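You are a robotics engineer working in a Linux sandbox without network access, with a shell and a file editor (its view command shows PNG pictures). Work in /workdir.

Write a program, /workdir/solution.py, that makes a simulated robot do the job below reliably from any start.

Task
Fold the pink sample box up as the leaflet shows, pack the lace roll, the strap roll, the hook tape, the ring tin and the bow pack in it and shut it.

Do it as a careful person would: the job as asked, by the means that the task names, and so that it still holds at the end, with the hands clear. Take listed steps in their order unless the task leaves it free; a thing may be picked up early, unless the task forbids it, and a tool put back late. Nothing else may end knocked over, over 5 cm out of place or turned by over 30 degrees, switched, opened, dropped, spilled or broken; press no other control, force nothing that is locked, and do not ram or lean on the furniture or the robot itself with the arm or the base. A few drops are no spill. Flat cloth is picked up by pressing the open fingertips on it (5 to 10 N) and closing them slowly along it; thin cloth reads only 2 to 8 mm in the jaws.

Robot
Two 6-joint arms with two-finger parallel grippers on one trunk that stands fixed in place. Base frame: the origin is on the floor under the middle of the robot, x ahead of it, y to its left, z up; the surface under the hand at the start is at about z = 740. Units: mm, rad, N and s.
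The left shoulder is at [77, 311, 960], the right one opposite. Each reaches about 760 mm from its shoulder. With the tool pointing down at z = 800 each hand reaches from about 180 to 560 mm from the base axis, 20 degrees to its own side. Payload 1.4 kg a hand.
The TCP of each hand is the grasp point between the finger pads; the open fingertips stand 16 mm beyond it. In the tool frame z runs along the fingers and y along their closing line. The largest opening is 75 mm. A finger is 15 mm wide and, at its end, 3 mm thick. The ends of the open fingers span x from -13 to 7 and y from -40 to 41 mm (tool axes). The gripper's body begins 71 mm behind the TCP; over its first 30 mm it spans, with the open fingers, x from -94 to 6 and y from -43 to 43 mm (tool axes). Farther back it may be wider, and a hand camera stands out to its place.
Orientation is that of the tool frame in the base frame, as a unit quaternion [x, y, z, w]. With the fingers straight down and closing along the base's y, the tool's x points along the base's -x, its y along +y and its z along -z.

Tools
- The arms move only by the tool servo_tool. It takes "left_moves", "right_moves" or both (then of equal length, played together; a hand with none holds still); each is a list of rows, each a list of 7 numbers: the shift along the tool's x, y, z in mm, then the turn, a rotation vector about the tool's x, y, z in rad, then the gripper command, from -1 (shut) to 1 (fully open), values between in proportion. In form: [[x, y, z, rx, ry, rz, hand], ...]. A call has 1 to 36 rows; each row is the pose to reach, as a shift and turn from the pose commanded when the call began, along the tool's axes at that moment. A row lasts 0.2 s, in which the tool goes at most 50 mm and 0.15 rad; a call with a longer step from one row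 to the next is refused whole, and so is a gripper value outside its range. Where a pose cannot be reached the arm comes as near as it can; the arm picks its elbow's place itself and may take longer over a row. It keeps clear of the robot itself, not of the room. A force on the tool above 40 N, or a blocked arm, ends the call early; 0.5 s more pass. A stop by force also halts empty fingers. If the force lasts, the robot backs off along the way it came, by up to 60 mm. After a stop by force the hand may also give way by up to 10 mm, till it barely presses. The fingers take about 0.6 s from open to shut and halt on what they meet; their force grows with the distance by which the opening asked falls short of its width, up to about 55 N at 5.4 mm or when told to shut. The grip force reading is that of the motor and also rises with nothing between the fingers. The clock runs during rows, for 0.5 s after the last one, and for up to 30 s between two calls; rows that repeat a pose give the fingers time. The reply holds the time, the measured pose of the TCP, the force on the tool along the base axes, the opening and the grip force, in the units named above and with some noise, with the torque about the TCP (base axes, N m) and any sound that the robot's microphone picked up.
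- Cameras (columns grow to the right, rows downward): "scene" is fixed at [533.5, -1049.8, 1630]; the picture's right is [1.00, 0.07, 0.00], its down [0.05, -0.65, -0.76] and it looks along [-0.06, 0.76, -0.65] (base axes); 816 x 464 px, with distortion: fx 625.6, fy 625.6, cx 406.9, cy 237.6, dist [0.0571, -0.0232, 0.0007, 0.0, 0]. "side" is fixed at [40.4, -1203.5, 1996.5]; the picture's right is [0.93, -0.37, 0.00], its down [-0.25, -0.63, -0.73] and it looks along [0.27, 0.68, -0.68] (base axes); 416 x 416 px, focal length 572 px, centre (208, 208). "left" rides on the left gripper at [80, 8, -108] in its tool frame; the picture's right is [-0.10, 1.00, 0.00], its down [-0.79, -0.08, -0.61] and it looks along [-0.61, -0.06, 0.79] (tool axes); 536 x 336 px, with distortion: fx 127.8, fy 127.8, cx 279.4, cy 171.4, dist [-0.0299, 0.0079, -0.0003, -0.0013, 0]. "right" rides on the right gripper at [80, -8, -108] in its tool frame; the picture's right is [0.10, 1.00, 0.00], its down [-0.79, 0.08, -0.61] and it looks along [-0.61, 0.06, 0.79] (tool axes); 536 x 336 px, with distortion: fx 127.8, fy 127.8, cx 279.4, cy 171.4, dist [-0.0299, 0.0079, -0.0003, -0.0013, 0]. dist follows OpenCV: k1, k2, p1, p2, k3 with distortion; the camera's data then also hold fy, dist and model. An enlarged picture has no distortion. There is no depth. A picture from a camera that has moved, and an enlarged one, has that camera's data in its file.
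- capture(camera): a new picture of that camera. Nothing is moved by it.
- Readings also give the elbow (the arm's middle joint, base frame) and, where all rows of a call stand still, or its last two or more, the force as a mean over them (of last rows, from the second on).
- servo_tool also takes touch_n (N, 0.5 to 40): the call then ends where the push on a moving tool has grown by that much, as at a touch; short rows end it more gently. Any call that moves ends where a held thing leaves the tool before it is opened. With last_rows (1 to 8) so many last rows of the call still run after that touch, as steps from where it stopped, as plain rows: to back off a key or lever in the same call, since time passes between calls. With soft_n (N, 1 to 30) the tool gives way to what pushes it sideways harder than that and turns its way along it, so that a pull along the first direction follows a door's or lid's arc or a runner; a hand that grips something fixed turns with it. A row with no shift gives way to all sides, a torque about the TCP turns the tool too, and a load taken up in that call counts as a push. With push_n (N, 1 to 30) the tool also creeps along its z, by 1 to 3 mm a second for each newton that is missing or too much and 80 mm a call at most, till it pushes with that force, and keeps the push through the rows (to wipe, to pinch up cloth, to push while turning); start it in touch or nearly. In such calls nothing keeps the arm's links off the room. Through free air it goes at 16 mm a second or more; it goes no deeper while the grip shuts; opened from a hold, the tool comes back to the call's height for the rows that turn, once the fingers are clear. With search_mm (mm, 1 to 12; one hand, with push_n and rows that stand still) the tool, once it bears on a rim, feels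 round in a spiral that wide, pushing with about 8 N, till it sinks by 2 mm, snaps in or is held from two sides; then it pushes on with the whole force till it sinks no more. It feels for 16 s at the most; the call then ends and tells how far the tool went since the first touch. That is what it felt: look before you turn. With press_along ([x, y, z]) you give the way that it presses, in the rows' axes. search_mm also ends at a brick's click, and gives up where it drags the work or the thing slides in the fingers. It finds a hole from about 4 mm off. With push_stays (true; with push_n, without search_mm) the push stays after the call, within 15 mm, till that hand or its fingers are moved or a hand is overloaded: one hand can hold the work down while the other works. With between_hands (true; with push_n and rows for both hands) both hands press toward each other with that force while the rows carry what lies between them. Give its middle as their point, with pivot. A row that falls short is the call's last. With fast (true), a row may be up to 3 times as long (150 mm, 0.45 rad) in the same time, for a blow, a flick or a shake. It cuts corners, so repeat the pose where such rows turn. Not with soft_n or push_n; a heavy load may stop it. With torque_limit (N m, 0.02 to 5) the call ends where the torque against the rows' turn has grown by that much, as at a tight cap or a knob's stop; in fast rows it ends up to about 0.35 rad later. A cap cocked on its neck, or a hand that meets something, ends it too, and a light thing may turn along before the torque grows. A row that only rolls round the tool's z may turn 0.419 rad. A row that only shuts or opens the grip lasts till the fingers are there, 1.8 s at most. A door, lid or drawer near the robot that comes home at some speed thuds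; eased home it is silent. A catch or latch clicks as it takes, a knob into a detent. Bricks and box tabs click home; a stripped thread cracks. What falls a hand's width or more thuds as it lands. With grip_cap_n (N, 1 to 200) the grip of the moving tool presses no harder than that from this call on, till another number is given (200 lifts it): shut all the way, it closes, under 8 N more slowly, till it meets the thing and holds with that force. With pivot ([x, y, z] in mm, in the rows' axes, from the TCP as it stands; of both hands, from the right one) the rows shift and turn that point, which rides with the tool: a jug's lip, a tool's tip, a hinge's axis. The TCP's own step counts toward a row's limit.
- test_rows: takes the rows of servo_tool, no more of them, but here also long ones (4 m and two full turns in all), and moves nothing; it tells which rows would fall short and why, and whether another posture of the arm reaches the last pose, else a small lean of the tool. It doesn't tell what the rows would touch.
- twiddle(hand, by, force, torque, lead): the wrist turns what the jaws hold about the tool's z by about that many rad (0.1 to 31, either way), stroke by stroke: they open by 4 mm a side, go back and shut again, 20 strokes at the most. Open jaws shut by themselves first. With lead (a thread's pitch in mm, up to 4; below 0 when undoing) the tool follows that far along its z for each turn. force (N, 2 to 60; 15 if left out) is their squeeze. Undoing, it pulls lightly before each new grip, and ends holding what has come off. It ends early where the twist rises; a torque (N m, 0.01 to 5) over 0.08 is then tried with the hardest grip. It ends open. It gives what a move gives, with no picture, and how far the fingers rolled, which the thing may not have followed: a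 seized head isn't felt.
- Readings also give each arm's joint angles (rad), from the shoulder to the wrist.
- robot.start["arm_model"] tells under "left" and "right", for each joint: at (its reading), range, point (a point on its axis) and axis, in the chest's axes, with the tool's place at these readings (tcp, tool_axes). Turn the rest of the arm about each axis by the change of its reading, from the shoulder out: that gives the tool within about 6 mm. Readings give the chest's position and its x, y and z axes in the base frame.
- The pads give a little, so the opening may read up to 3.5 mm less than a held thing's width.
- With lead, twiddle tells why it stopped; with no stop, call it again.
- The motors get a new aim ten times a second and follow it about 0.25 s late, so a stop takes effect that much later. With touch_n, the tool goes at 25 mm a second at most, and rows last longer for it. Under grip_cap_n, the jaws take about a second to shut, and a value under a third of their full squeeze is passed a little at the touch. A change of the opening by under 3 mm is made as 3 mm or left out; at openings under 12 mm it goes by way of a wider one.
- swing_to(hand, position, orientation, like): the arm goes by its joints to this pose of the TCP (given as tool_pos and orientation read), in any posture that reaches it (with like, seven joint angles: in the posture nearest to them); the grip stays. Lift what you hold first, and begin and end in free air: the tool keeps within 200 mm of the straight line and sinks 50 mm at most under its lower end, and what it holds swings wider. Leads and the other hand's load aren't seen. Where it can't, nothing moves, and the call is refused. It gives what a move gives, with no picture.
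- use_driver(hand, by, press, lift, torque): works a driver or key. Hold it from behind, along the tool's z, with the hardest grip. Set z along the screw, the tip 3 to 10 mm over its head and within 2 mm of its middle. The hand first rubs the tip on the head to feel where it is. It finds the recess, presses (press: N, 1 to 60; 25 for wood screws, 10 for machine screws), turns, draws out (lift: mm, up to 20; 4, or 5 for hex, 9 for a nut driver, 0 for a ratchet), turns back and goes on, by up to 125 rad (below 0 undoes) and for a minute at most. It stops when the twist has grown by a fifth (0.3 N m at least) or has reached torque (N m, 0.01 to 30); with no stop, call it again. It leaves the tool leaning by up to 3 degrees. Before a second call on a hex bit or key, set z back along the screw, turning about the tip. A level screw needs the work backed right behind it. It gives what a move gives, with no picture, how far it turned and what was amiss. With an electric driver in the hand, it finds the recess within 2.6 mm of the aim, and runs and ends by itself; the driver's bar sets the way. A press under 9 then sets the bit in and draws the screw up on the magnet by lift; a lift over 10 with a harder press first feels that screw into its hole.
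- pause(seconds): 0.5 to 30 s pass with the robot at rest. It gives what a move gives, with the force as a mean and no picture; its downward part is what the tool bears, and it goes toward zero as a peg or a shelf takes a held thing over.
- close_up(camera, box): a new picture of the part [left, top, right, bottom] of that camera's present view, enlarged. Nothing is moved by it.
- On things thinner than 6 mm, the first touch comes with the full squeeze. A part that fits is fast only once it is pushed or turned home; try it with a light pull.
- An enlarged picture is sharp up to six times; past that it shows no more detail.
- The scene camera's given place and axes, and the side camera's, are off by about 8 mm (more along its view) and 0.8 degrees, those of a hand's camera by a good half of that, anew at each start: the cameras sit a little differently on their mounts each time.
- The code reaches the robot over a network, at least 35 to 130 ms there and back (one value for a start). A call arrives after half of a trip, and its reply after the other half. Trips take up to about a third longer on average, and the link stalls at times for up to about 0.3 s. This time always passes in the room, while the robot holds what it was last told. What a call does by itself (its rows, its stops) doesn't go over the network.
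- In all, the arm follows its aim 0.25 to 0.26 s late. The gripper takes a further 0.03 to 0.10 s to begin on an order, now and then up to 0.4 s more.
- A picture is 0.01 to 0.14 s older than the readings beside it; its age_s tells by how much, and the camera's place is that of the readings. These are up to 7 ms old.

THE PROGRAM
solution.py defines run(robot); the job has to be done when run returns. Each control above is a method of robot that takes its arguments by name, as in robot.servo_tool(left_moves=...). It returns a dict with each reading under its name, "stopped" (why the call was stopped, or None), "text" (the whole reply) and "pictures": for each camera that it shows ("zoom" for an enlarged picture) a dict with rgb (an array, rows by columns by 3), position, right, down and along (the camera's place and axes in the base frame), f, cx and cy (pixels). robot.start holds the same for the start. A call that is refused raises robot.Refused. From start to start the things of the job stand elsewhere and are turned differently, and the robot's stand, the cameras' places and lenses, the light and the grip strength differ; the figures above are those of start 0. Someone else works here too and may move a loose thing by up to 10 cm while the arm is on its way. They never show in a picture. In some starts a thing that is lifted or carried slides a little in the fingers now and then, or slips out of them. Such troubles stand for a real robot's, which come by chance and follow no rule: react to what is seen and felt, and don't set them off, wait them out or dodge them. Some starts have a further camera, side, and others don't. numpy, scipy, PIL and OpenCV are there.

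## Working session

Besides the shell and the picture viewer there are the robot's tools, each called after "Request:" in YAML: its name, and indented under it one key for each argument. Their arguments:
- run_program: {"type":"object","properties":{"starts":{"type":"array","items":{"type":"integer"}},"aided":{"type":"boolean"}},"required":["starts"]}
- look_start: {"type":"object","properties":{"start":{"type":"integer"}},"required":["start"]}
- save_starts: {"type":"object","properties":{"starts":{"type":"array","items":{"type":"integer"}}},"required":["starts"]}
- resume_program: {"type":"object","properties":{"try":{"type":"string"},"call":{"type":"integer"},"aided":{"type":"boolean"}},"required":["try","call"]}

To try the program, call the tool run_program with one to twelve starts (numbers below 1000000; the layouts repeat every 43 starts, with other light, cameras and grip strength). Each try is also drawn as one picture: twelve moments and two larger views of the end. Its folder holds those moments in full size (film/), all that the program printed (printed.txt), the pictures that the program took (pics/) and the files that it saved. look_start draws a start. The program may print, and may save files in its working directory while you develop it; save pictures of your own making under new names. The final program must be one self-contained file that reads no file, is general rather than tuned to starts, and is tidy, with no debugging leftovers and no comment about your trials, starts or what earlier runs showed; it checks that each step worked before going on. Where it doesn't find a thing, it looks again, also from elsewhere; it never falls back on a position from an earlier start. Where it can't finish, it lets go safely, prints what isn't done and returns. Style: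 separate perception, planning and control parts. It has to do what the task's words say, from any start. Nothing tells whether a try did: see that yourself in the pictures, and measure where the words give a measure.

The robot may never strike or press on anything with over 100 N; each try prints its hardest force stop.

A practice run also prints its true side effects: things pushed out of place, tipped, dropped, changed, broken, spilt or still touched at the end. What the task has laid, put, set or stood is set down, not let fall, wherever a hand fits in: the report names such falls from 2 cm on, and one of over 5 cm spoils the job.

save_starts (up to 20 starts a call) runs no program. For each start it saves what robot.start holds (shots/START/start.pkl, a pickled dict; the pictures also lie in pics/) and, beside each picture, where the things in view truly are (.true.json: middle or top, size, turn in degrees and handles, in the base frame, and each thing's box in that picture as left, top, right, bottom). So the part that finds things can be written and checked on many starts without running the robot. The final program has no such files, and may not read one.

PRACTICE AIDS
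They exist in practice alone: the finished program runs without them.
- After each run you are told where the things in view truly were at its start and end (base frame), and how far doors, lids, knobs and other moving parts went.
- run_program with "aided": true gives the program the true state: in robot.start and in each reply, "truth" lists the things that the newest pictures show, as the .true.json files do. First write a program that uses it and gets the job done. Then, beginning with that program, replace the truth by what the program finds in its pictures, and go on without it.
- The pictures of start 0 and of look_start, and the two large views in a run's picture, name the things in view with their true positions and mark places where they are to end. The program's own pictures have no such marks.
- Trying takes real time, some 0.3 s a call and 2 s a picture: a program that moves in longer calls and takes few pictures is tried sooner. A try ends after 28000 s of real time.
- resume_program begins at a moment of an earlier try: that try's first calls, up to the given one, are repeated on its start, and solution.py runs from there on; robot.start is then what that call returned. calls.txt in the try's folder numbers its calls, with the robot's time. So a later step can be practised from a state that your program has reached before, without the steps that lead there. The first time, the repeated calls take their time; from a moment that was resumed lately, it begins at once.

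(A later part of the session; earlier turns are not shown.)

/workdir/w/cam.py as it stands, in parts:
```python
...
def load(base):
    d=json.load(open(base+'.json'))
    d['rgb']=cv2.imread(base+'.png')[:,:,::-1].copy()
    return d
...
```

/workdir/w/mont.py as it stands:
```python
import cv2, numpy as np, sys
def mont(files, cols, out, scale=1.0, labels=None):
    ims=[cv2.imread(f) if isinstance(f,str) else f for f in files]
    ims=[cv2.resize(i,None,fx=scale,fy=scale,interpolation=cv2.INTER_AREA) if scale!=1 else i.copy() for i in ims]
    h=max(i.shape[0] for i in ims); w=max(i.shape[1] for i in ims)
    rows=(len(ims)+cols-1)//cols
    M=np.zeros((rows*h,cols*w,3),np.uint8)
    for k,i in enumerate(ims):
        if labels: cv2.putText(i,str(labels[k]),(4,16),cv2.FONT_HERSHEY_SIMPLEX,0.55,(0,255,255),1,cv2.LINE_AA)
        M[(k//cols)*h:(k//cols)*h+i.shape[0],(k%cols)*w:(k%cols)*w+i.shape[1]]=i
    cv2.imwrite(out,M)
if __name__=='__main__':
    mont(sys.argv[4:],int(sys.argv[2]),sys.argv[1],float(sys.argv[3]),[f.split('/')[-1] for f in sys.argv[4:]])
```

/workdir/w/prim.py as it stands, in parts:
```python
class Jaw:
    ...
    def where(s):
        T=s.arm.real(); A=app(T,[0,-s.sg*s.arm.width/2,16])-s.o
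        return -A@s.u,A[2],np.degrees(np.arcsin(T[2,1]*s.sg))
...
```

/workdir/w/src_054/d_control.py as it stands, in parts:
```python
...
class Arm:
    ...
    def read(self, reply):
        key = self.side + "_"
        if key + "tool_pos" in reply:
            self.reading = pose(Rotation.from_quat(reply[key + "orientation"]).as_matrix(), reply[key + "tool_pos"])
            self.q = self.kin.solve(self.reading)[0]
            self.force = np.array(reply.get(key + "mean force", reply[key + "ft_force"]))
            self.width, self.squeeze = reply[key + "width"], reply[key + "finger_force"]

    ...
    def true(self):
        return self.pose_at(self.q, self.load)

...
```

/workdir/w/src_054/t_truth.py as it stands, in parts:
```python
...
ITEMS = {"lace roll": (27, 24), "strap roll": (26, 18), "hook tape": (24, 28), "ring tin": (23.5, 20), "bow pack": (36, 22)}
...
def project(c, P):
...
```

```bash
cd /workdir && python3 - <<'P'
import sys; sys.path.insert(0,'w')
from mont import *
import pickle
ims=[];
for n in range(20):
    st=pickle.load(open('shots/%d/start.pkl'%n,'rb')); c=st['pictures']['scene']
    print(n,c['rgb'].shape[:2],round(c['f']),np.round(c['position']),np.round(c['along'],2),'side' in st['pictures'] and np.round(st['pictures']['side']['position']),st['pictures']['left']['rgb'].shape[:2],round(st['pictures']['left']['f']),np.round(st['left_tool_pos']),np.round(st['right_tool_pos']),np.round(st['chest position']))
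    ims.append(cv2.resize(c['rgb'][...,::-1],(490,int(490*c['rgb'].shape[0]/c['rgb'].shape[1])),interpolation=cv2.INTER_AREA))
mont(ims,4,'w/m.png',1,list(range(20)))
P
```

```text
0 (464, 816) 626 [  534. -1050.  1630.] [-0.06  0.76 -0.65] [   40. -1204.  1996.] (336, 536) 128 [336. 514. 952.] [ 336. -202.  951.] [  0.   0. 960.]
1 (464, 816) 518 [   2.  787. 1361.] [ 0.4  -0.71 -0.58] [ 692. -643. 1495.] (336, 536) 128 [ 320.  232. 1023.] [ 288. -428.  952.] [  0.  -0. 960.]
2 (464, 816) 533 [ 138. -819. 1372.] [ 0.26  0.79 -0.56] [ 177.  785. 1371.] (336, 536) 128 [316. 106. 953.] [ 292. -160. 1020.] [  0.   0. 960.]
3 (464, 816) 569 [ 185. -838. 1379.] [ 0.13  0.76 -0.64] [ 135.  634. 1379.] (336, 536) 128 [316. 105. 953.] [ 343. -196.  952.] [  0.  -0. 960.]
4 (464, 816) 626 [  48. -413. 1664.] [ 0.39  0.47 -0.79] [ 135.  596. 1665.] (336, 536) 128 [289. 568. 953.] [ 285. -430. 1015.] [ -0.  -0. 960.]
5 (464, 816) 505 [ 800. -556. 1638.] [-0.42  0.47 -0.77] [ 162.  459. 1704.] (336, 536) 128 [263. 458. 998.] [ 313. -111.  951.] [ -0.  -0. 960.]
6 (464, 816) 434 [  77.  489. 1628.] [ 0.31 -0.54 -0.78] [ 754. -548. 1628.] (336, 536) 128 [273. 445. 984.] [ 249. -483. 1002.] [  0.   0. 960.]
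7 (464, 816) 626 [ 107. 1426. 1844.] [ 0.12 -0.81 -0.58] [  49. -915. 1154.] (336, 536) 128 [296. 154. 998.] [ 325. -526.  951.] [  0.  -0. 960.]
8 (464, 816) 557 [  15.  814. 1393.] [ 0.4  -0.68 -0.62] [ 168. -683. 1393.] (336, 536) 128 [333. 214. 953.] [271. -28. 952.] [  0.   0. 960.]
9 (464, 816) 577 [ 415. -824. 1502.] [-0.14  0.67 -0.73] [-213. 1189. 2000.] (336, 536) 128 [288. 424. 971.] [ 309. -246. 1016.] [  0.  -0. 960.]
10 (464, 816) 521 [ 653. -293. 1640.] [-0.36  0.37 -0.86] [ -520. -1240.  2342.] (336, 536) 128 [ 300.  255. 1002.] [272. -27. 952.] [  0.   0. 960.]
11 (464, 816) 626 [ 112.  992. 2236.] [ 0.09 -0.56 -0.82] [ 174.  610. 1585.] (336, 536) 128 [ 292.  163. 1016.] [ 313. -116.  998.] [ -0.   0. 960.]
12 (464, 816) 553 [ -25.  725. 1439.] [ 0.44 -0.59 -0.67] [ 194. -651. 1438.] (336, 536) 128 [ 299.  147. 1020.] [ 313. -114.  951.] [ -0.   0. 960.]
13 (464, 816) 487 [ 217.  773. 1472.] [ 0.26 -0.68 -0.69] [ 613. -611. 1584.] (336, 536) 128 [295. 158. 992.] [ 276. -443. 1001.] [  0.  -0. 960.]
14 (464, 816) 626 [ -681. -1360.  2309.] [ 0.49  0.6  -0.62] [ 493. -667. 1604.] (336, 536) 128 [287. 571. 953.] [ 361. -474.  951.] [  0.   0. 960.]
15 (464, 816) 529 [ 459. -789. 1407.] [-0.2   0.74 -0.65] [-242.  917. 1593.] (336, 536) 128 [318. 102. 951.] [ 284. -173. 1012.] [ -0.   0. 960.]
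16 (464, 816) 456 [-1.000e+00 -4.260e+02  1.686e+03] [ 0.33  0.37 -0.87] [  33.  767. 1961.] (336, 536) 128 [322. 529. 950.] [ 266. -460. 1002.] [  0.   0. 960.]
17 (464, 816) 532 [ 201.  747. 1506.] [ 0.23 -0.61 -0.76] [  764. -1203.  2071.] (336, 536) 128 [329. 218. 996.] [ 355. -489.  952.] [  0.   0. 960.]
18 (464, 816) 626 [ 718. -925. 1702.] [-0.29  0.64 -0.71] [ -71. 1282. 1948.] (336, 536) 128 [323.  85. 952.] [ 346. -188.  951.] [ -0.   0. 960.]
19 (464, 816) 626 [ 734. -728. 1554.] [-0.25  0.68 -0.69] [ -17. -486. 1619.] (336, 536) 128 [344. 194. 952.] [ 349. -497.  952.] [ -0.  -0. 960.]
```

View /workdir/w/m.png

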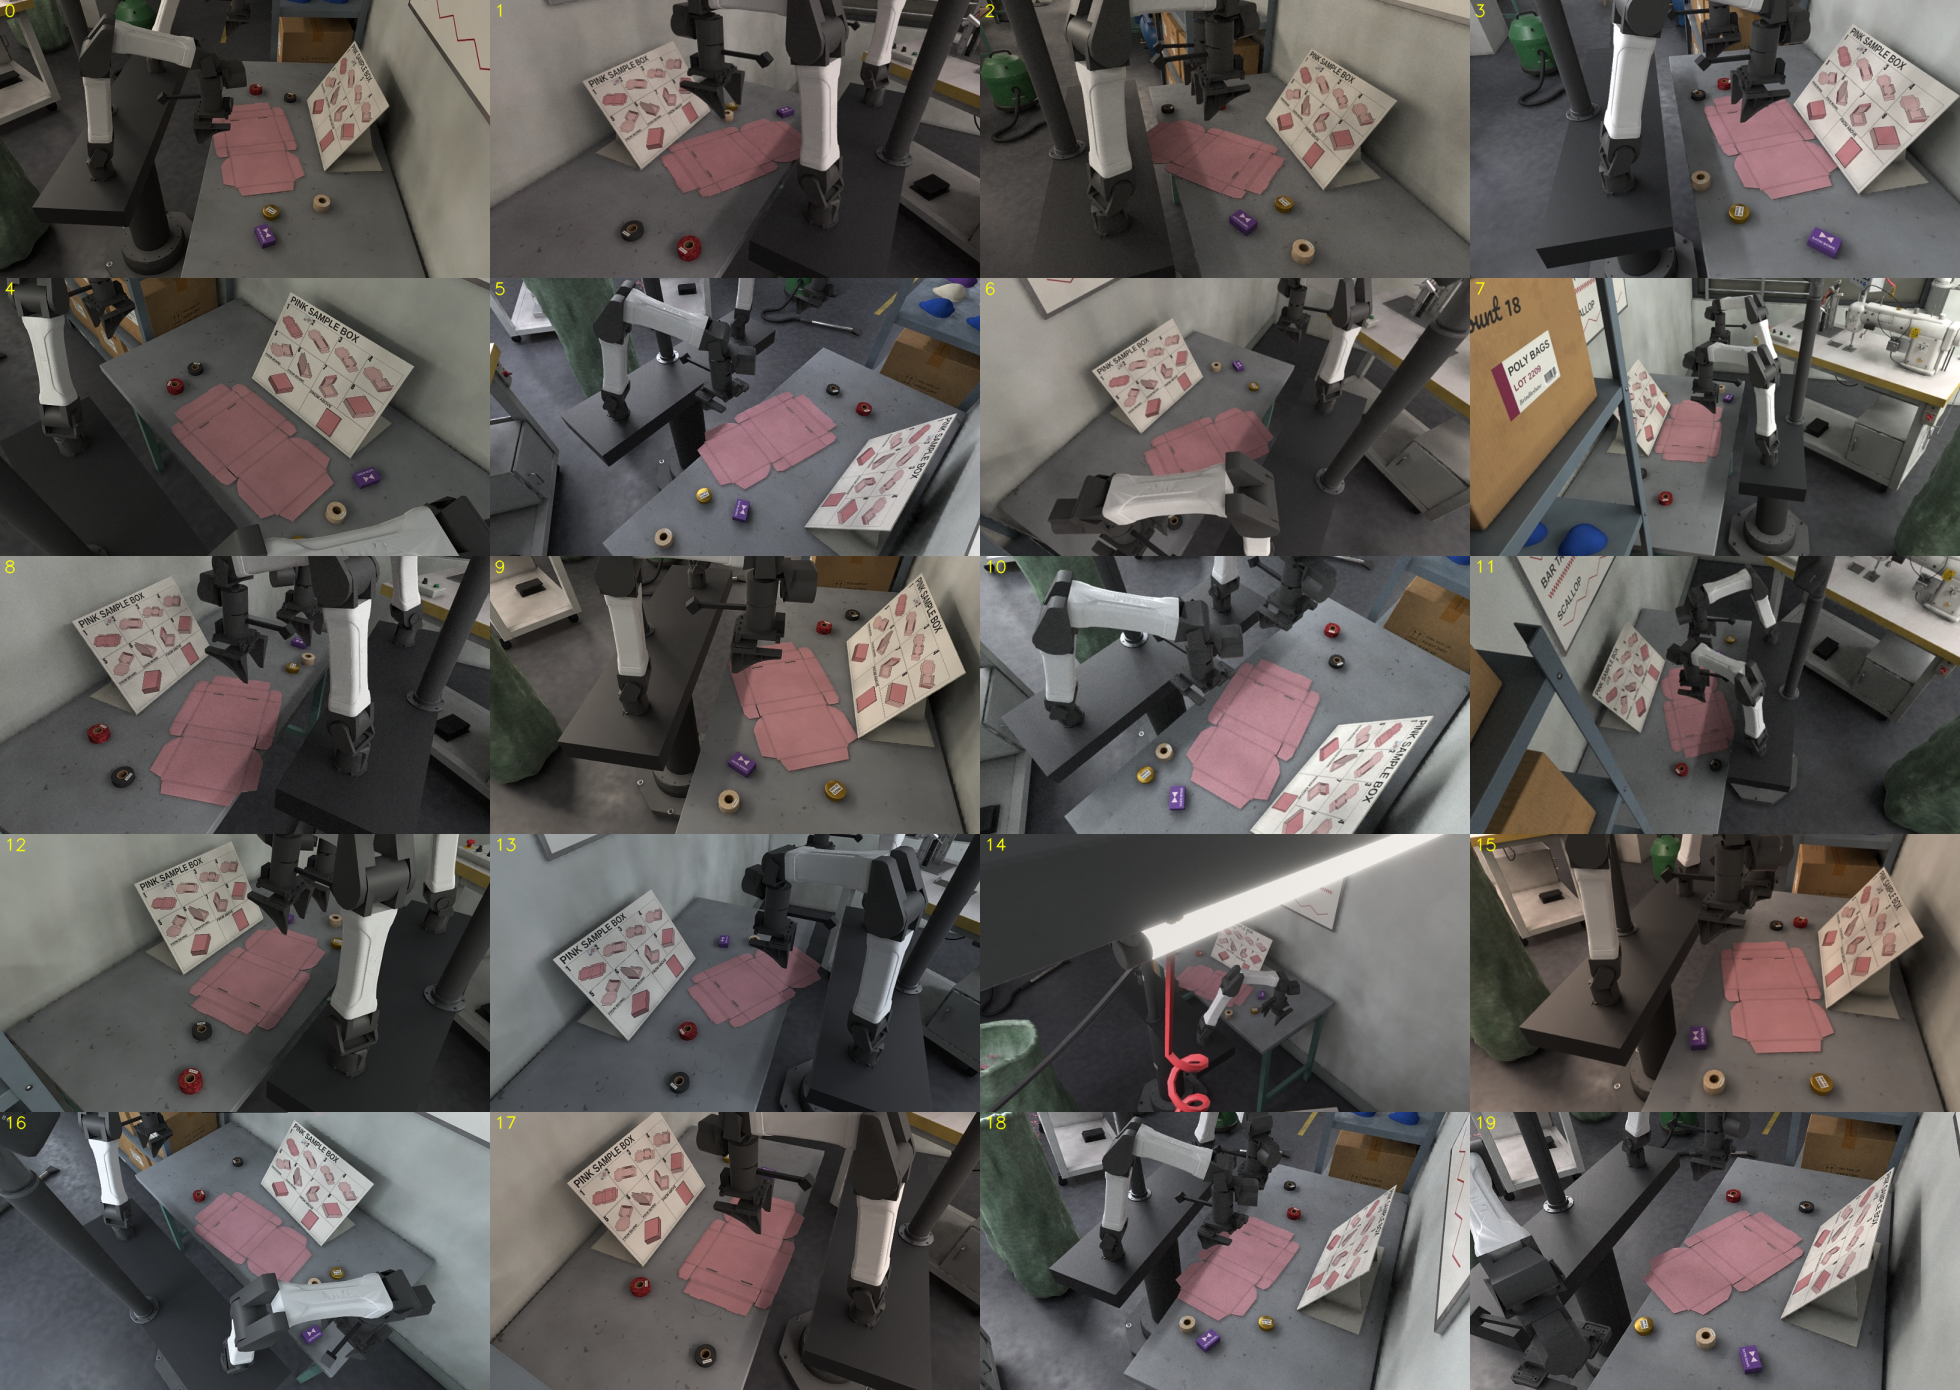

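```bash
cd /workdir && python3 - <<'P'
import sys; sys.path.insert(0,'w')
from mont import *
import pickle,json,glob
exec(open('src/a_geom.py').read()); exec(open('src/b_model.py').read()); exec(open('src/d_control.py').read()); exec(open('src/t_truth.py').read())
ims=[]
for n in range(20):
    st=pickle.load(open('shots/%d/start.pkl'%n,'rb')); th={}
    for f in glob.glob('shots/%d/pics/*.true.json'%n):
        for t in json.load(open(f))['things']: th[t['name']]=t
    l=th.get('box leaflet'); b=th['pink sample box']
    print(n,b['centre'],b['yaw'],'| leaf',l['centre'],l['yaw'],l.get('tilt'),l['size'],l.get('foot_top_z'),'|',[tuple(map(int,th[k]['centre'][:2])) for k in ITEMS if k in th], [k for k in th if 'pink' not in k and k not in ITEMS and k!='box leaflet'])
    Xg,Yg=np.meshgrid(np.arange(1000,100,-4.),np.arange(900,-900,-4.),indexing='ij'); P=np.stack([Xg,Yg,Xg*0+b['centre'][2]-1],-1)
    acc=[]
    for cam in ('scene','side'):
        c=st['pictures'][cam]; uv=project(c,P).astype(np.float32)
        im=cv2.remap(c['rgb'],uv[...,0],uv[...,1],cv2.INTER_LINEAR)[...,::-1].astype(float); acc.append(im*(110/np.median(im[im>0])))
    im=np.clip(np.where(acc[0].sum(2,keepdims=True)>0,acc[0],acc[1]),0,255).astype(np.uint8)
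    for y in range(-800,801,200): cv2.line(im,((900-y)//4,215),((900-y)//4,225),(0,255,255))
    ims.append(im)
mont(ims,4,'w/m.png',1,list(range(20)))
P
```

```text
Traceback (most recent call last):
  File "<stdin>", line 11, in <module>
TypeError: 'NoneType' object is not subscriptable
```

View /workdir/w/m.png

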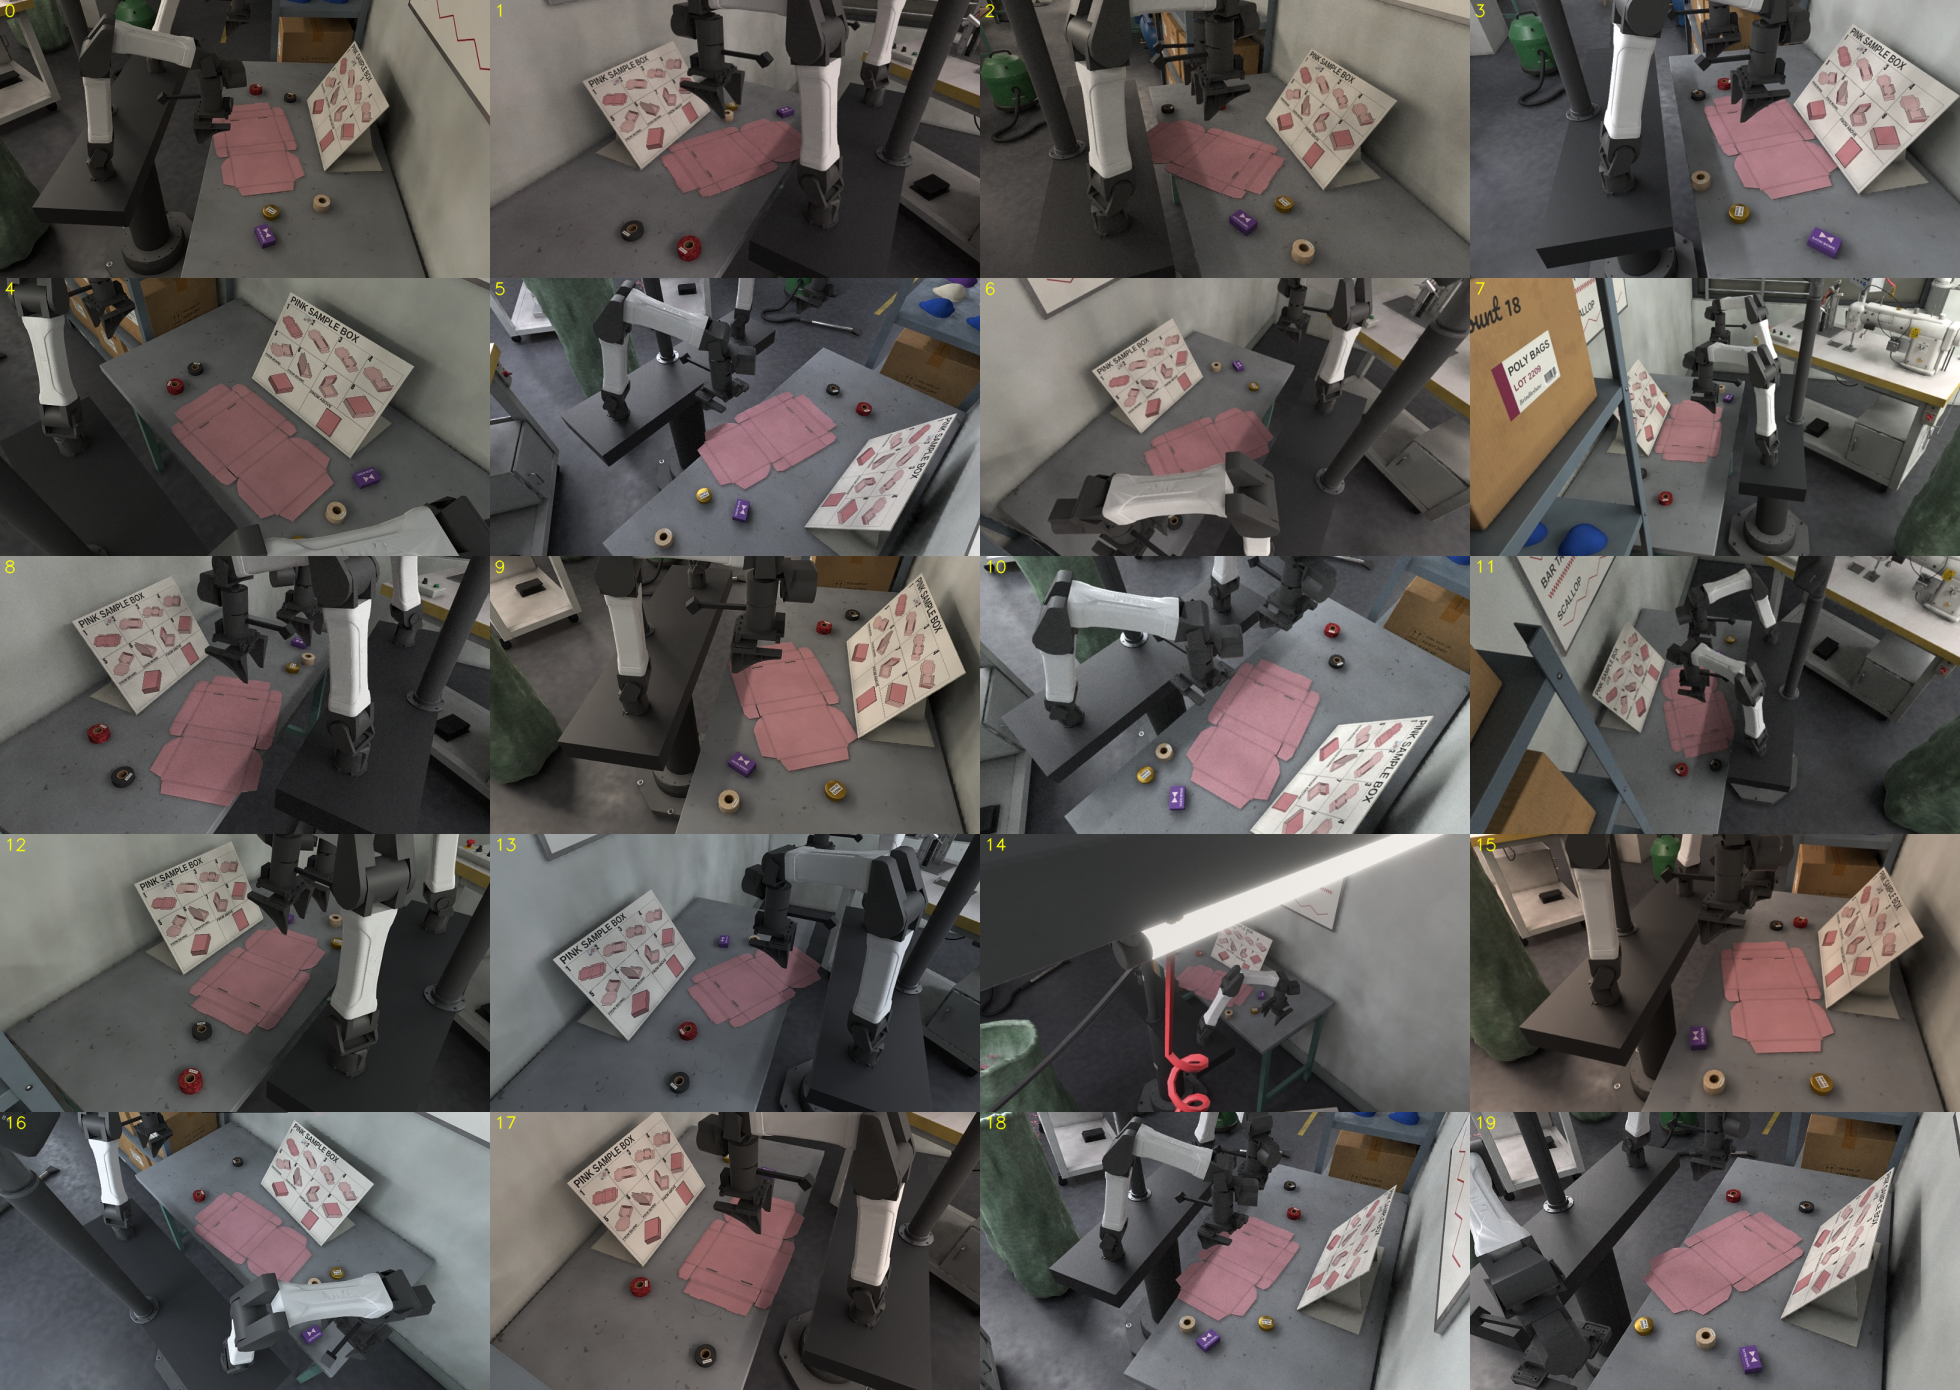

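```bash
cd /workdir; ls; ls src w; wc -l src/*; cat w/build.sh; cat src/a_geom.py
```

```text
pics
runs
shots
solution.py
src
start0
w
src:
a_geom.py
b_model.py
d_control.py
e_plan.py
f_job.py
t_truth.py

w:
a.png
base.py
blank.png
build.sh
cal0.pkl
cam.py
cam0.py
e1.py
e10.py
e11.py
e12.py
e2.py
e3.py
e4.py
e5.py
e6.py
e7.py
e8.py
e9.py
fit0.py
leaf.png
m.png
maps.py
mock.py
mont.py
o1.py
o2.py
o3.py
o4.py
o5.py
o6.py
prim.py
src_054
t1.py
t2.py
t3.py
t4.py
v.py
x1.py
x2.py
x3.py
   97 src/a_geom.py
  189 src/b_model.py
  157 src/d_control.py
  398 src/e_plan.py
  354 src/f_job.py
   81 src/t_truth.py
 1276 total
#!/bin/bash
# build.sh main.py : aided experiment build
cd /workdir
python3 - <<'P' > w/cam0.py
import pickle,base64
st=pickle.load(open('/workdir/shots/0/start.pkl','rb'))
d={k:{**{a:(b.tolist() if hasattr(b,'tolist') else b) for a,b in v.items() if a!='rgb'},'shape':v['rgb'].shape[:2]} for k,v in st['pictures'].items()}
print('import pickle\nCAM0=%r'%pickle.dumps(d))
P
cat src/a_geom.py src/b_model.py src/d_control.py src/e_plan.py w/cam0.py src/t_truth.py src/f_job.py $1 > solution.py
import itertools

import cv2
import numpy as np
from scipy.optimize import least_squares
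from scipy.spatial.transform import Rotation

# ---------------------------------------------------------------------------
# Geometry (mm, rad unless a name says degrees; poses are 4 x 4 matrices)
# ---------------------------------------------------------------------------

DEG = np.pi / 180
X, Y, Z = np.eye(3)


def unit(v):
    v = np.asarray(v, float)
    return v / np.linalg.norm(v)


def cross(a, b):
    return np.array([a[1] * b[2] - a[2] * b[1], a[2] * b[0] - a[0] * b[2], a[0] * b[1] - a[1] * b[0]])


def rot(vector):
    return cv2.Rodrigues(np.asarray(vector, float))[0]


def rotvec(matrix):
    return Rotation.from_matrix(matrix).as_rotvec()


def pose(rotation, position):
    T = np.eye(4)
    T[:3, :3], T[:3, 3] = rotation, position
    return T


def twist(x):
    """The pose for a rotation vector followed by a shift."""
    return pose(rot(x[:3]), x[3:6])


def inverse(T):
    return pose(T[:3, :3].T, -T[:3, :3].T @ T[:3, 3])


def apply(T, points):
    return np.asarray(points, float) @ T[:3, :3].T + T[:3, 3]


def about(axis, point, angle):
    R = rot(np.asarray(axis, float) * angle)
    return pose(R, point - R @ point)


def shifted(T, shift):
    return pose(T[:3, :3], T[:3, 3] + shift)


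def between(A, B, t):
    R = A[:3, :3] @ rot(t * rotvec(A[:3, :3].T @ B[:3, :3]))
    return pose(R, A[:3, 3] + t * (B[:3, 3] - A[:3, 3]))


def frame(z, x=None, y=None):
    """Axes with this z, and x or y as near as can be to the one given."""
    z = unit(z)
    if x is None:
        x = cross(y, z)
    x = unit(np.asarray(x, float) - z * np.dot(x, z))
    return np.stack([x, cross(z, x), z], 1)


def heading(angle):
    return np.array([np.cos(angle), np.sin(angle), 0.0])


def yaw_of(T):
    return np.arctan2(T[1, 0], T[0, 0])


def wrapped(angle):
    return (angle + np.pi) % (2 * np.pi) - np.pi


def sind(degrees):
    return np.sin(degrees * DEG)


def cosd(degrees):
    return np.cos(degrees * DEG)


class Trouble(Exception):
    """A step did not come out as it should."""
```

```bash
cd /workdir; cat src/b_model.py; cat src/d_control.py
```

```text
# ---------------------------------------------------------------------------
# Models: arm, hand and carton
# ---------------------------------------------------------------------------

JOINTS = [0, 1, 3, 4, 5, 6]                                  # the six that move, of the seven read
STIFFNESS = np.array([80, 80, 80, 10, 10, 10.0])             # N m per rad
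BACKLASH = np.array([2, 5.5, 3, 3, 3.5, 2]) * 1e-3
LINK_FLEX = np.radians([0, 0.05, 0.15, 0.7, 1.1, 0])         # rad per N m that the readings miss
TIP = np.array([0, 0, 16.0])


class Kinematics:
    def __init__(self, start, side):
        model, chest = start["arm_model"][side], np.array(start["chest position"])
        self.at = np.array(model["at"])[JOINTS]
        self.range = np.array(model["range"])[JOINTS]
        self.points = np.array(model["point"])[JOINTS] + chest
        self.axes = np.array([unit(model["axis"][j]) for j in JOINTS])
        axes = Rotation.from_matrix(np.array(model["tool_axes"]).T).as_matrix()
        self.tool = pose(axes, np.array(model["tcp"]) + chest)
        T, p, a = self.chain([0, 0, 0, 0, np.pi / 2, 0])
        forearm = p[3] - p[2]
        self.origin, self.shoulder = p[0], p[1] - p[0]
        self.links = np.linalg.norm(p[2] - p[1]), np.hypot(forearm[0], forearm[2]), p[4][2] - p[3][2]
        self.crank = np.arctan2(forearm[0], forearm[2])
        self.wrist = apply(inverse(T), [p[3][0], p[3][1], p[4][2]])
        self.upright = T[:3, :3]
        self.signs = np.sign([a[0][2], a[4][0], a[5][2]])

    def chain(self, q):
        """The tool's pose, and a point on and the direction of each joint's axis."""
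        T, points, axes = np.eye(4), [], []
        for j in range(6):
            points.append(T[:3, :3] @ self.points[j] + T[:3, 3])
            axes.append(T[:3, :3] @ self.axes[j])
            T = T @ about(self.axes[j], self.points[j], q[j] - self.at[j])
        return T @ self.tool, np.array(points), np.array(axes)

    def forward(self, q):
        return self.chain(q)[0]

    def solve(self, T):
        """Joint angles for a tool pose, and their margin to the ends of travel (below 0: no reach)."""
        upper, fore, last = self.links
        w = apply(T, self.wrist) - self.origin
        yaw = np.arctan2(w[1], w[0])
        R = rot(-yaw * Z) @ T[:3, :3] @ self.upright.T
        pitch = np.arctan2(R[0, 2], R[2, 2]) % (2 * np.pi)
        out = np.hypot(w[0], w[1]) - self.shoulder[0] - last * np.sin(pitch)
        up = w[2] - self.shoulder[2] - last * np.cos(pitch)
        c = (out ** 2 + up ** 2 - upper ** 2 - fore ** 2) / (2 * upper * fore)
        bend = np.arccos(np.clip(c, -1, 1))
        lift = np.arctan2(out, up) - np.arctan2(fore * np.sin(bend), upper + fore * np.cos(bend))
        elbow = bend - self.crank
        q = np.array([yaw * self.signs[0], lift, elbow, pitch - lift - elbow,
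                      np.pi / 2 + np.arcsin(np.clip(-R[1, 2], -1, 1)) * self.signs[1],
                      np.arctan2(R[1, 0], R[1, 1]) * self.signs[2]])
        return q, min(self.margin(q), 4 * (0.97 - c))

    def margin(self, q):
        return min(np.min(q - self.range[:, 0]), np.min(self.range[:, 1] - q))

    def gravity(self, q):
        """Joint torques from the arm's own weight."""
        T, p, a = self.chain(q)
        centres = np.array([(p[1] + p[2]) / 2, (p[2] + p[3]) / 2, p[3], p[4], apply(T, [-44, 0, -100])])
        masses = np.triu(np.tile([1.5, 1.0, 0.45, 0.4, 0.7], (6, 1)), -1)
        levers = masses @ centres - masses.sum(1)[:, None] * p
        return -9.81e-3 * (a[:, 0] * levers[:, 1] - a[:, 1] * levers[:, 0])


def finger_balls(width):
    """The two finger plates as balls (x, y, z, radius) in the tool frame."""
    edges = [(4, z) for z in (14, 2, -12, -28, -46, -66)]
    edges += [(-5 - 0.74 * (14 - z), z) for z in (14, 2, -12, -28, -46, -66)] + [(-20, -46)]
    return np.array([(x, side * (width / 2 + 2), z, 2.0) for x, z in edges for side in (1, -1)])


def both_sides(balls):
    return [(x, side * y, z, r) for x, y, z, r in balls for side in (1, -1)]


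HAND_CORE = [(-44, 0, -135, 34), (-44, 0, -178, 36), (84, 0, -108, 25), (50, 0, -135, 14), (15, 0, -138, 14)]
HAND_BALLS = np.array(both_sides([(-74, 23, -91, 20), (-44, 23, -91, 20), (-14, 23, -91, 20),
                                  (-70, 44, -118, 20), (-18, 44, -118, 20)]) + HAND_CORE, float)
# The wider envelope by which the robot keeps its hands apart.
GUARD_BALLS = np.array(both_sides([(8, 52, -5, 22), (-20, 45, -50, 16), (-88, 74, -132, 22), (-55, 78, -130, 20),
                                   (-22, 84, -130, 20), (-95, 28, -82, 16), (-20, 30, -92, 18)]) + HAND_CORE, float)
LINK_BALLS = 8          # the last so many of an arm's balls are its forearm and upper arm


def arm_balls(kinematics, q, hand):
    """A hand's balls and those of wrist and links, in the base frame."""
    T, p, _ = kinematics.chain(q)
    wrist = apply(T, kinematics.wrist)
    links = [(*wrist, 36), (*(wrist + p[3]) / 2, 40)]
    links += [(*(p[3] + t * (p[2] - p[3])), 42) for t in (0, 0.2, 0.4, 0.6, 0.8, 1)]
    links += [(*(p[2] + t * (p[1] - p[2])), 48) for t in (0.25, 0.5)]
    return np.vstack([np.c_[apply(T, hand[:, :3]), hand[:, 3]], links])


CARD = 2.8


class Panel:
    """A piece of the blank, in the flat: its crease lies `at` from the base's middle, along `out`."""

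    def __init__(self, parent, out, at, corners):
        self.parent, self.out = parent, np.array(out, float)
        self.crease = self.out * at + Z * CARD / 2
        self.axis = cross(self.out, Z)
        corners = np.array(corners, float)
        if cv2.contourArea(corners.astype(np.float32), True) < 0:
            corners = corners[::-1]
        self.corners = corners
        sides = np.roll(corners, -1, 0) - corners
        self.normals = np.c_[sides[:, 1], -sides[:, 0]] / np.linalg.norm(sides, axis=1)[:, None]
        self.offsets = np.sum(self.normals * corners, 1)
        reach = corners @ self.out[:2] - at
        self.depth = reach.max()
        self.edge = np.r_[corners[reach > self.depth - 1].mean(0), CARD / 2]      # the middle of its outer edge

    def outside(self, points):
        """How far points (..., 2) lie outside the outline."""
        return np.max(points @ self.normals.T - self.offsets, -1)


def make_panels():
    def band(half, near, far, far_half=None):
        far_half = far_half or half
        return [(-half, near), (half, near), (far_half, far), (-far_half, far)]

    panels = {"base": Panel(None, Y, 0, band(101.5, -81.6, 81.6))}
    for name, s in (("right", 1), ("left", -1)):
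        def mirrored(corners):
            return [(s * x, y) for x, y in corners]
        panels[name + " side"] = Panel("base", s * X, 101.5, mirrored(
            [(101.5, -78.5), (146.5, -78.5), (146.5, 78.5), (101.5, 78.5)]))
        panels[name + " front ear"] = Panel(name + " side", -Y, 78.3, mirrored(
            [(104.3, -78.5), (104.3, -137.1), (134.5, -137.1), (144.6, -116.9), (144.6, -78.5)]))
        panels[name + " back ear"] = Panel(name + " side", Y, 78.3, mirrored(
            [(104.3, 78.5), (144.6, 78.5), (144.6, 110.4), (134.6, 130.5), (104.3, 130.5)]))
    panels["front wall"] = Panel("base", -Y, 81.6, band(103.3, -81.6, -126.8))
    panels["wall top"] = Panel("front wall", -Y, 126.8, band(98.8, -126.8, -133.3))
    panels["inner wall"] = Panel("wall top", -Y, 133.3, band(98.8, -133.3, -176.5, 95.9))
    panels["back wall"] = Panel("base", Y, 81.6, band(102.5, 81.6, 126.7))
    panels["lid"] = Panel("back wall", Y, 126.7, band(98, 126.7, 279.6))
    panels["lid flap"] = Panel("lid", Y, 279.6, band(92.4, 279.6, 316.3, 80.6))
    for name, s in (("right", 1), ("left", -1)):
        outline = [(98, 132), (111, 138.1), (119.9, 148), (127.2, 159.6), (134.1, 173.4), (134.2, 258.5), (98, 272.8)]
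        panels[name + " lid wing"] = Panel("lid", s * X, 97, [(s * x, y) for x, y in outline])
    return panels


PANELS = make_panels()


class Carton:
    """Where the box lies and how far each crease is folded (degrees)."""

    def __init__(self, place, folds=None):
        self.place = place
        self.folds = {name: 0.0 for name in PANELS}
        self.folds.update(folds or {})

    def folded(self, folds):
        return Carton(self.place, {**self.folds, **folds})

    def frames(self):
        """For each panel, the pose that takes its flat coordinates to the base frame."""
        frames = {}
        for name, panel in PANELS.items():
            if panel.parent is None:
                frames[name] = self.place
            else:
                frames[name] = frames[panel.parent] @ about(panel.axis, panel.crease, self.folds[name] * DEG)
        return frames

    def gap(self, balls, ignore=()):
        """The least distance from the balls to the card."""
        least = np.inf
        for name, T in self.frames().items():
            if name not in ignore:
                local = (balls[:, :3] - T[:3, 3]) @ T[:3, :3]
                beside = np.maximum(PANELS[name].outside(local[:, :2]), 0)
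                least = min(least, np.min(np.hypot(beside, local[:, 2] - CARD / 2) - balls[:, 3]) - CARD / 2)
        return least


# ---------------------------------------------------------------------------
# Control: soft arms brought to true poses, with set forces
# ---------------------------------------------------------------------------

class Aim:
    """A true tool pose; the force that the point `tip` is to exert there; the opening to ask for."""

    def __init__(self, tool, width=None, force=None, tip=TIP):
        self.tool, self.width, self.force, self.tip = tool, width, force, np.asarray(tip, float)


def aim_tip(axes, point, width=None, force=None, tip=TIP):
    return Aim(pose(axes, point - axes @ tip), width, force, tip)


def shifted_aim(aim, shift):
    return Aim(shifted(aim.tool, shift), aim.width, None, aim.tip)


class Arm:
    def __init__(self, side, start):
        self.side, self.sign = side, 1 if side == "left" else -1
        self.kin = Kinematics(start, side)
        self.mount, self.offsets, self.flex = np.eye(4), np.zeros(6), LINK_FLEX.copy()
        self.bias = np.zeros(6)
        self.read(start)
        self.resync()
        self.opening = min(75.0, self.width)

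    def read(self, reply):
        key = self.side + "_"
        if key + "tool_pos" in reply:
            self.reading = pose(Rotation.from_quat(reply[key + "orientation"]).as_matrix(), reply[key + "tool_pos"])
            self.q = self.kin.solve(self.reading)[0]
            self.force = np.array(reply.get(key + "mean force", reply[key + "ft_force"]))
            self.width, self.squeeze = reply[key + "width"], reply[key + "finger_force"]

    def resync(self):
        """After a stop the robot's commanded pose is the measured one."""
        self.commanded, self.wanted, self.passed = self.reading.copy(), self.q.copy(), self.q.copy()
        self.load, self.play = np.zeros(6), np.zeros(6)
        self.aim = Aim(self.true())

    def pose_at(self, q, load=0):
        """Where the tool truly is at these joint readings."""
        return self.mount @ self.kin.forward(q + self.offsets + self.flex * (self.kin.gravity(q) - load))

    def true(self):
        return self.pose_at(self.q, self.load)

    def joints(self, tool):
        """The joint readings at which the tool truly has this pose, and their margin."""
        q, margin = self.kin.solve(inverse(self.mount) @ tool)
        q = q - self.offsets
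        q = q - self.flex * self.kin.gravity(q)
        return q, min(margin, self.kin.margin(q))

    def order(self, aim):
        """For an aim: the joints at rest there, the joints to command, and the torques of its force."""
        q = self.joints(aim.tool)[0]
        torques = np.zeros(6)
        if aim.force is not None:
            T, points, axes = self.kin.chain(q)
            torques = np.cross(axes, apply(T, aim.tip) - points) @ aim.force / 1000
        return q, q + torques * (1 / STIFFNESS + self.flex), torques

    def row(self, q, opening):
        """The row for these joints, led through the backlash, and the pose that it commands."""
        self.play = np.clip(self.play + 2 * (q - self.passed), -BACKLASH, BACKLASH)
        self.passed = q
        T = self.kin.forward(q + self.play)
        step = inverse(self.commanded) @ T
        return [*map(float, step[:3, 3]), *map(float, rotvec(step[:3, :3])), float(np.clip(opening / 37.5 - 1, -1, 1))], T


class Rig:
    """Both arms of the robot."""

    def __init__(self, robot):
        self.robot = robot
        self.arms = Arm("left", robot.start), Arm("right", robot.start)
        self.clicks = 0

    def other(self, arm):
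        return self.arms[arm is self.arms[0]]

    def call(self, name, **arguments):
        reply = getattr(self.robot, name)(**arguments)
        for arm in self.arms:
            arm.read(reply)
        self.clicks += sum(line.count("click") for line in reply["text"].splitlines() if line.startswith("heard"))
        self.note(name, reply)
        return reply

    def note(self, name, reply):
        pass

    def move(self, paths, step=30, turn=0.12, hold=0, swing=False, **options):
        """Lead arms through aims, straight or (swing) by their joints. False if it ended early."""
        step, turn = min(step, 38), min(turn, 0.125)
        tracks = {arm: [(arm.wanted, arm.opening)] for arm in paths}
        for aims in zip(*paths.values()):
            legs = {}
            for arm, aim in zip(paths, aims):
                start, opening = tracks[arm][-1]
                end = start
                if aim.tool is not None:
                    arm.goal, end, arm.load = arm.order(aim)
                    end, arm.aim = end + arm.bias, aim
                legs[arm] = start, end, opening if aim.width is None else aim.width
            count = max(self.rows_needed(arm, *legs[arm][:2], step, turn, swing) for arm in paths)
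            for arm, (start, end, opening) in legs.items():
                tracks[arm] += [(q, opening) for q in self.leg(arm, start, end, count, swing)]
        tracks = {arm: track[1:] + track[-1:] * hold for arm, track in tracks.items()}
        for first in range(0, len(next(iter(tracks.values()))), 36):
            rows = {arm: [arm.row(*point) for point in track[first:first + 36]] for arm, track in tracks.items()}
            reply = self.call("servo_tool", **{arm.side + "_moves": [r[0] for r in rows[arm]] for arm in paths}, **options)
            for arm in paths:
                arm.commanded = rows[arm][-1][1]
                arm.wanted, arm.opening = tracks[arm][first + len(rows[arm]) - 1]
            if reply["stopped"] or "out of reach" in reply["text"]:
                for arm in paths:
                    arm.resync()
                return False
        return True

    @staticmethod
    def leg(arm, start, end, count, swing):
        shares = np.arange(1, count) / count
        if swing:
            return [start + t * (end - start) for t in shares] + [end]
        A, B = arm.kin.forward(start), arm.kin.forward(end)
        return [arm.kin.solve(between(A, B, t))[0] for t in shares] + [end]

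    def rows_needed(self, arm, start, end, step, turn, swing):
        probes = 6 if swing else 1
        poses = [arm.kin.forward(q) for q in [start] + self.leg(arm, start, end, probes, swing)]
        strides = [inverse(A) @ B for A, B in zip(poses, poses[1:])]
        need = max(max(np.linalg.norm(D[:3, 3]) / step, np.linalg.norm(rotvec(D[:3, :3])) / turn) for D in strides)
        return max(1, int(np.ceil(need * probes)))

    def settle(self, arm, tolerance=0.8):
        """In free air: trim the command until the tool rests on its aim."""
        for _ in range(3):
            miss = inverse(arm.aim.tool) @ arm.true()
            if np.linalg.norm(miss[:3, 3]) + 50 * np.linalg.norm(rotvec(miss[:3, :3])) < tolerance:
                return
            arm.bias = np.clip(arm.bias + 0.7 * (arm.goal - arm.q), -0.04, 0.04)
            self.move({arm: [Aim(arm.aim.tool, tip=arm.aim.tip)]}, hold=2)

    def grip(self, arm, width, hold=0, **options):
        return self.move({arm: [Aim(None, width)]}, hold=hold, **options)

    def wait(self, seconds):
        self.call("pause", seconds=seconds)
```

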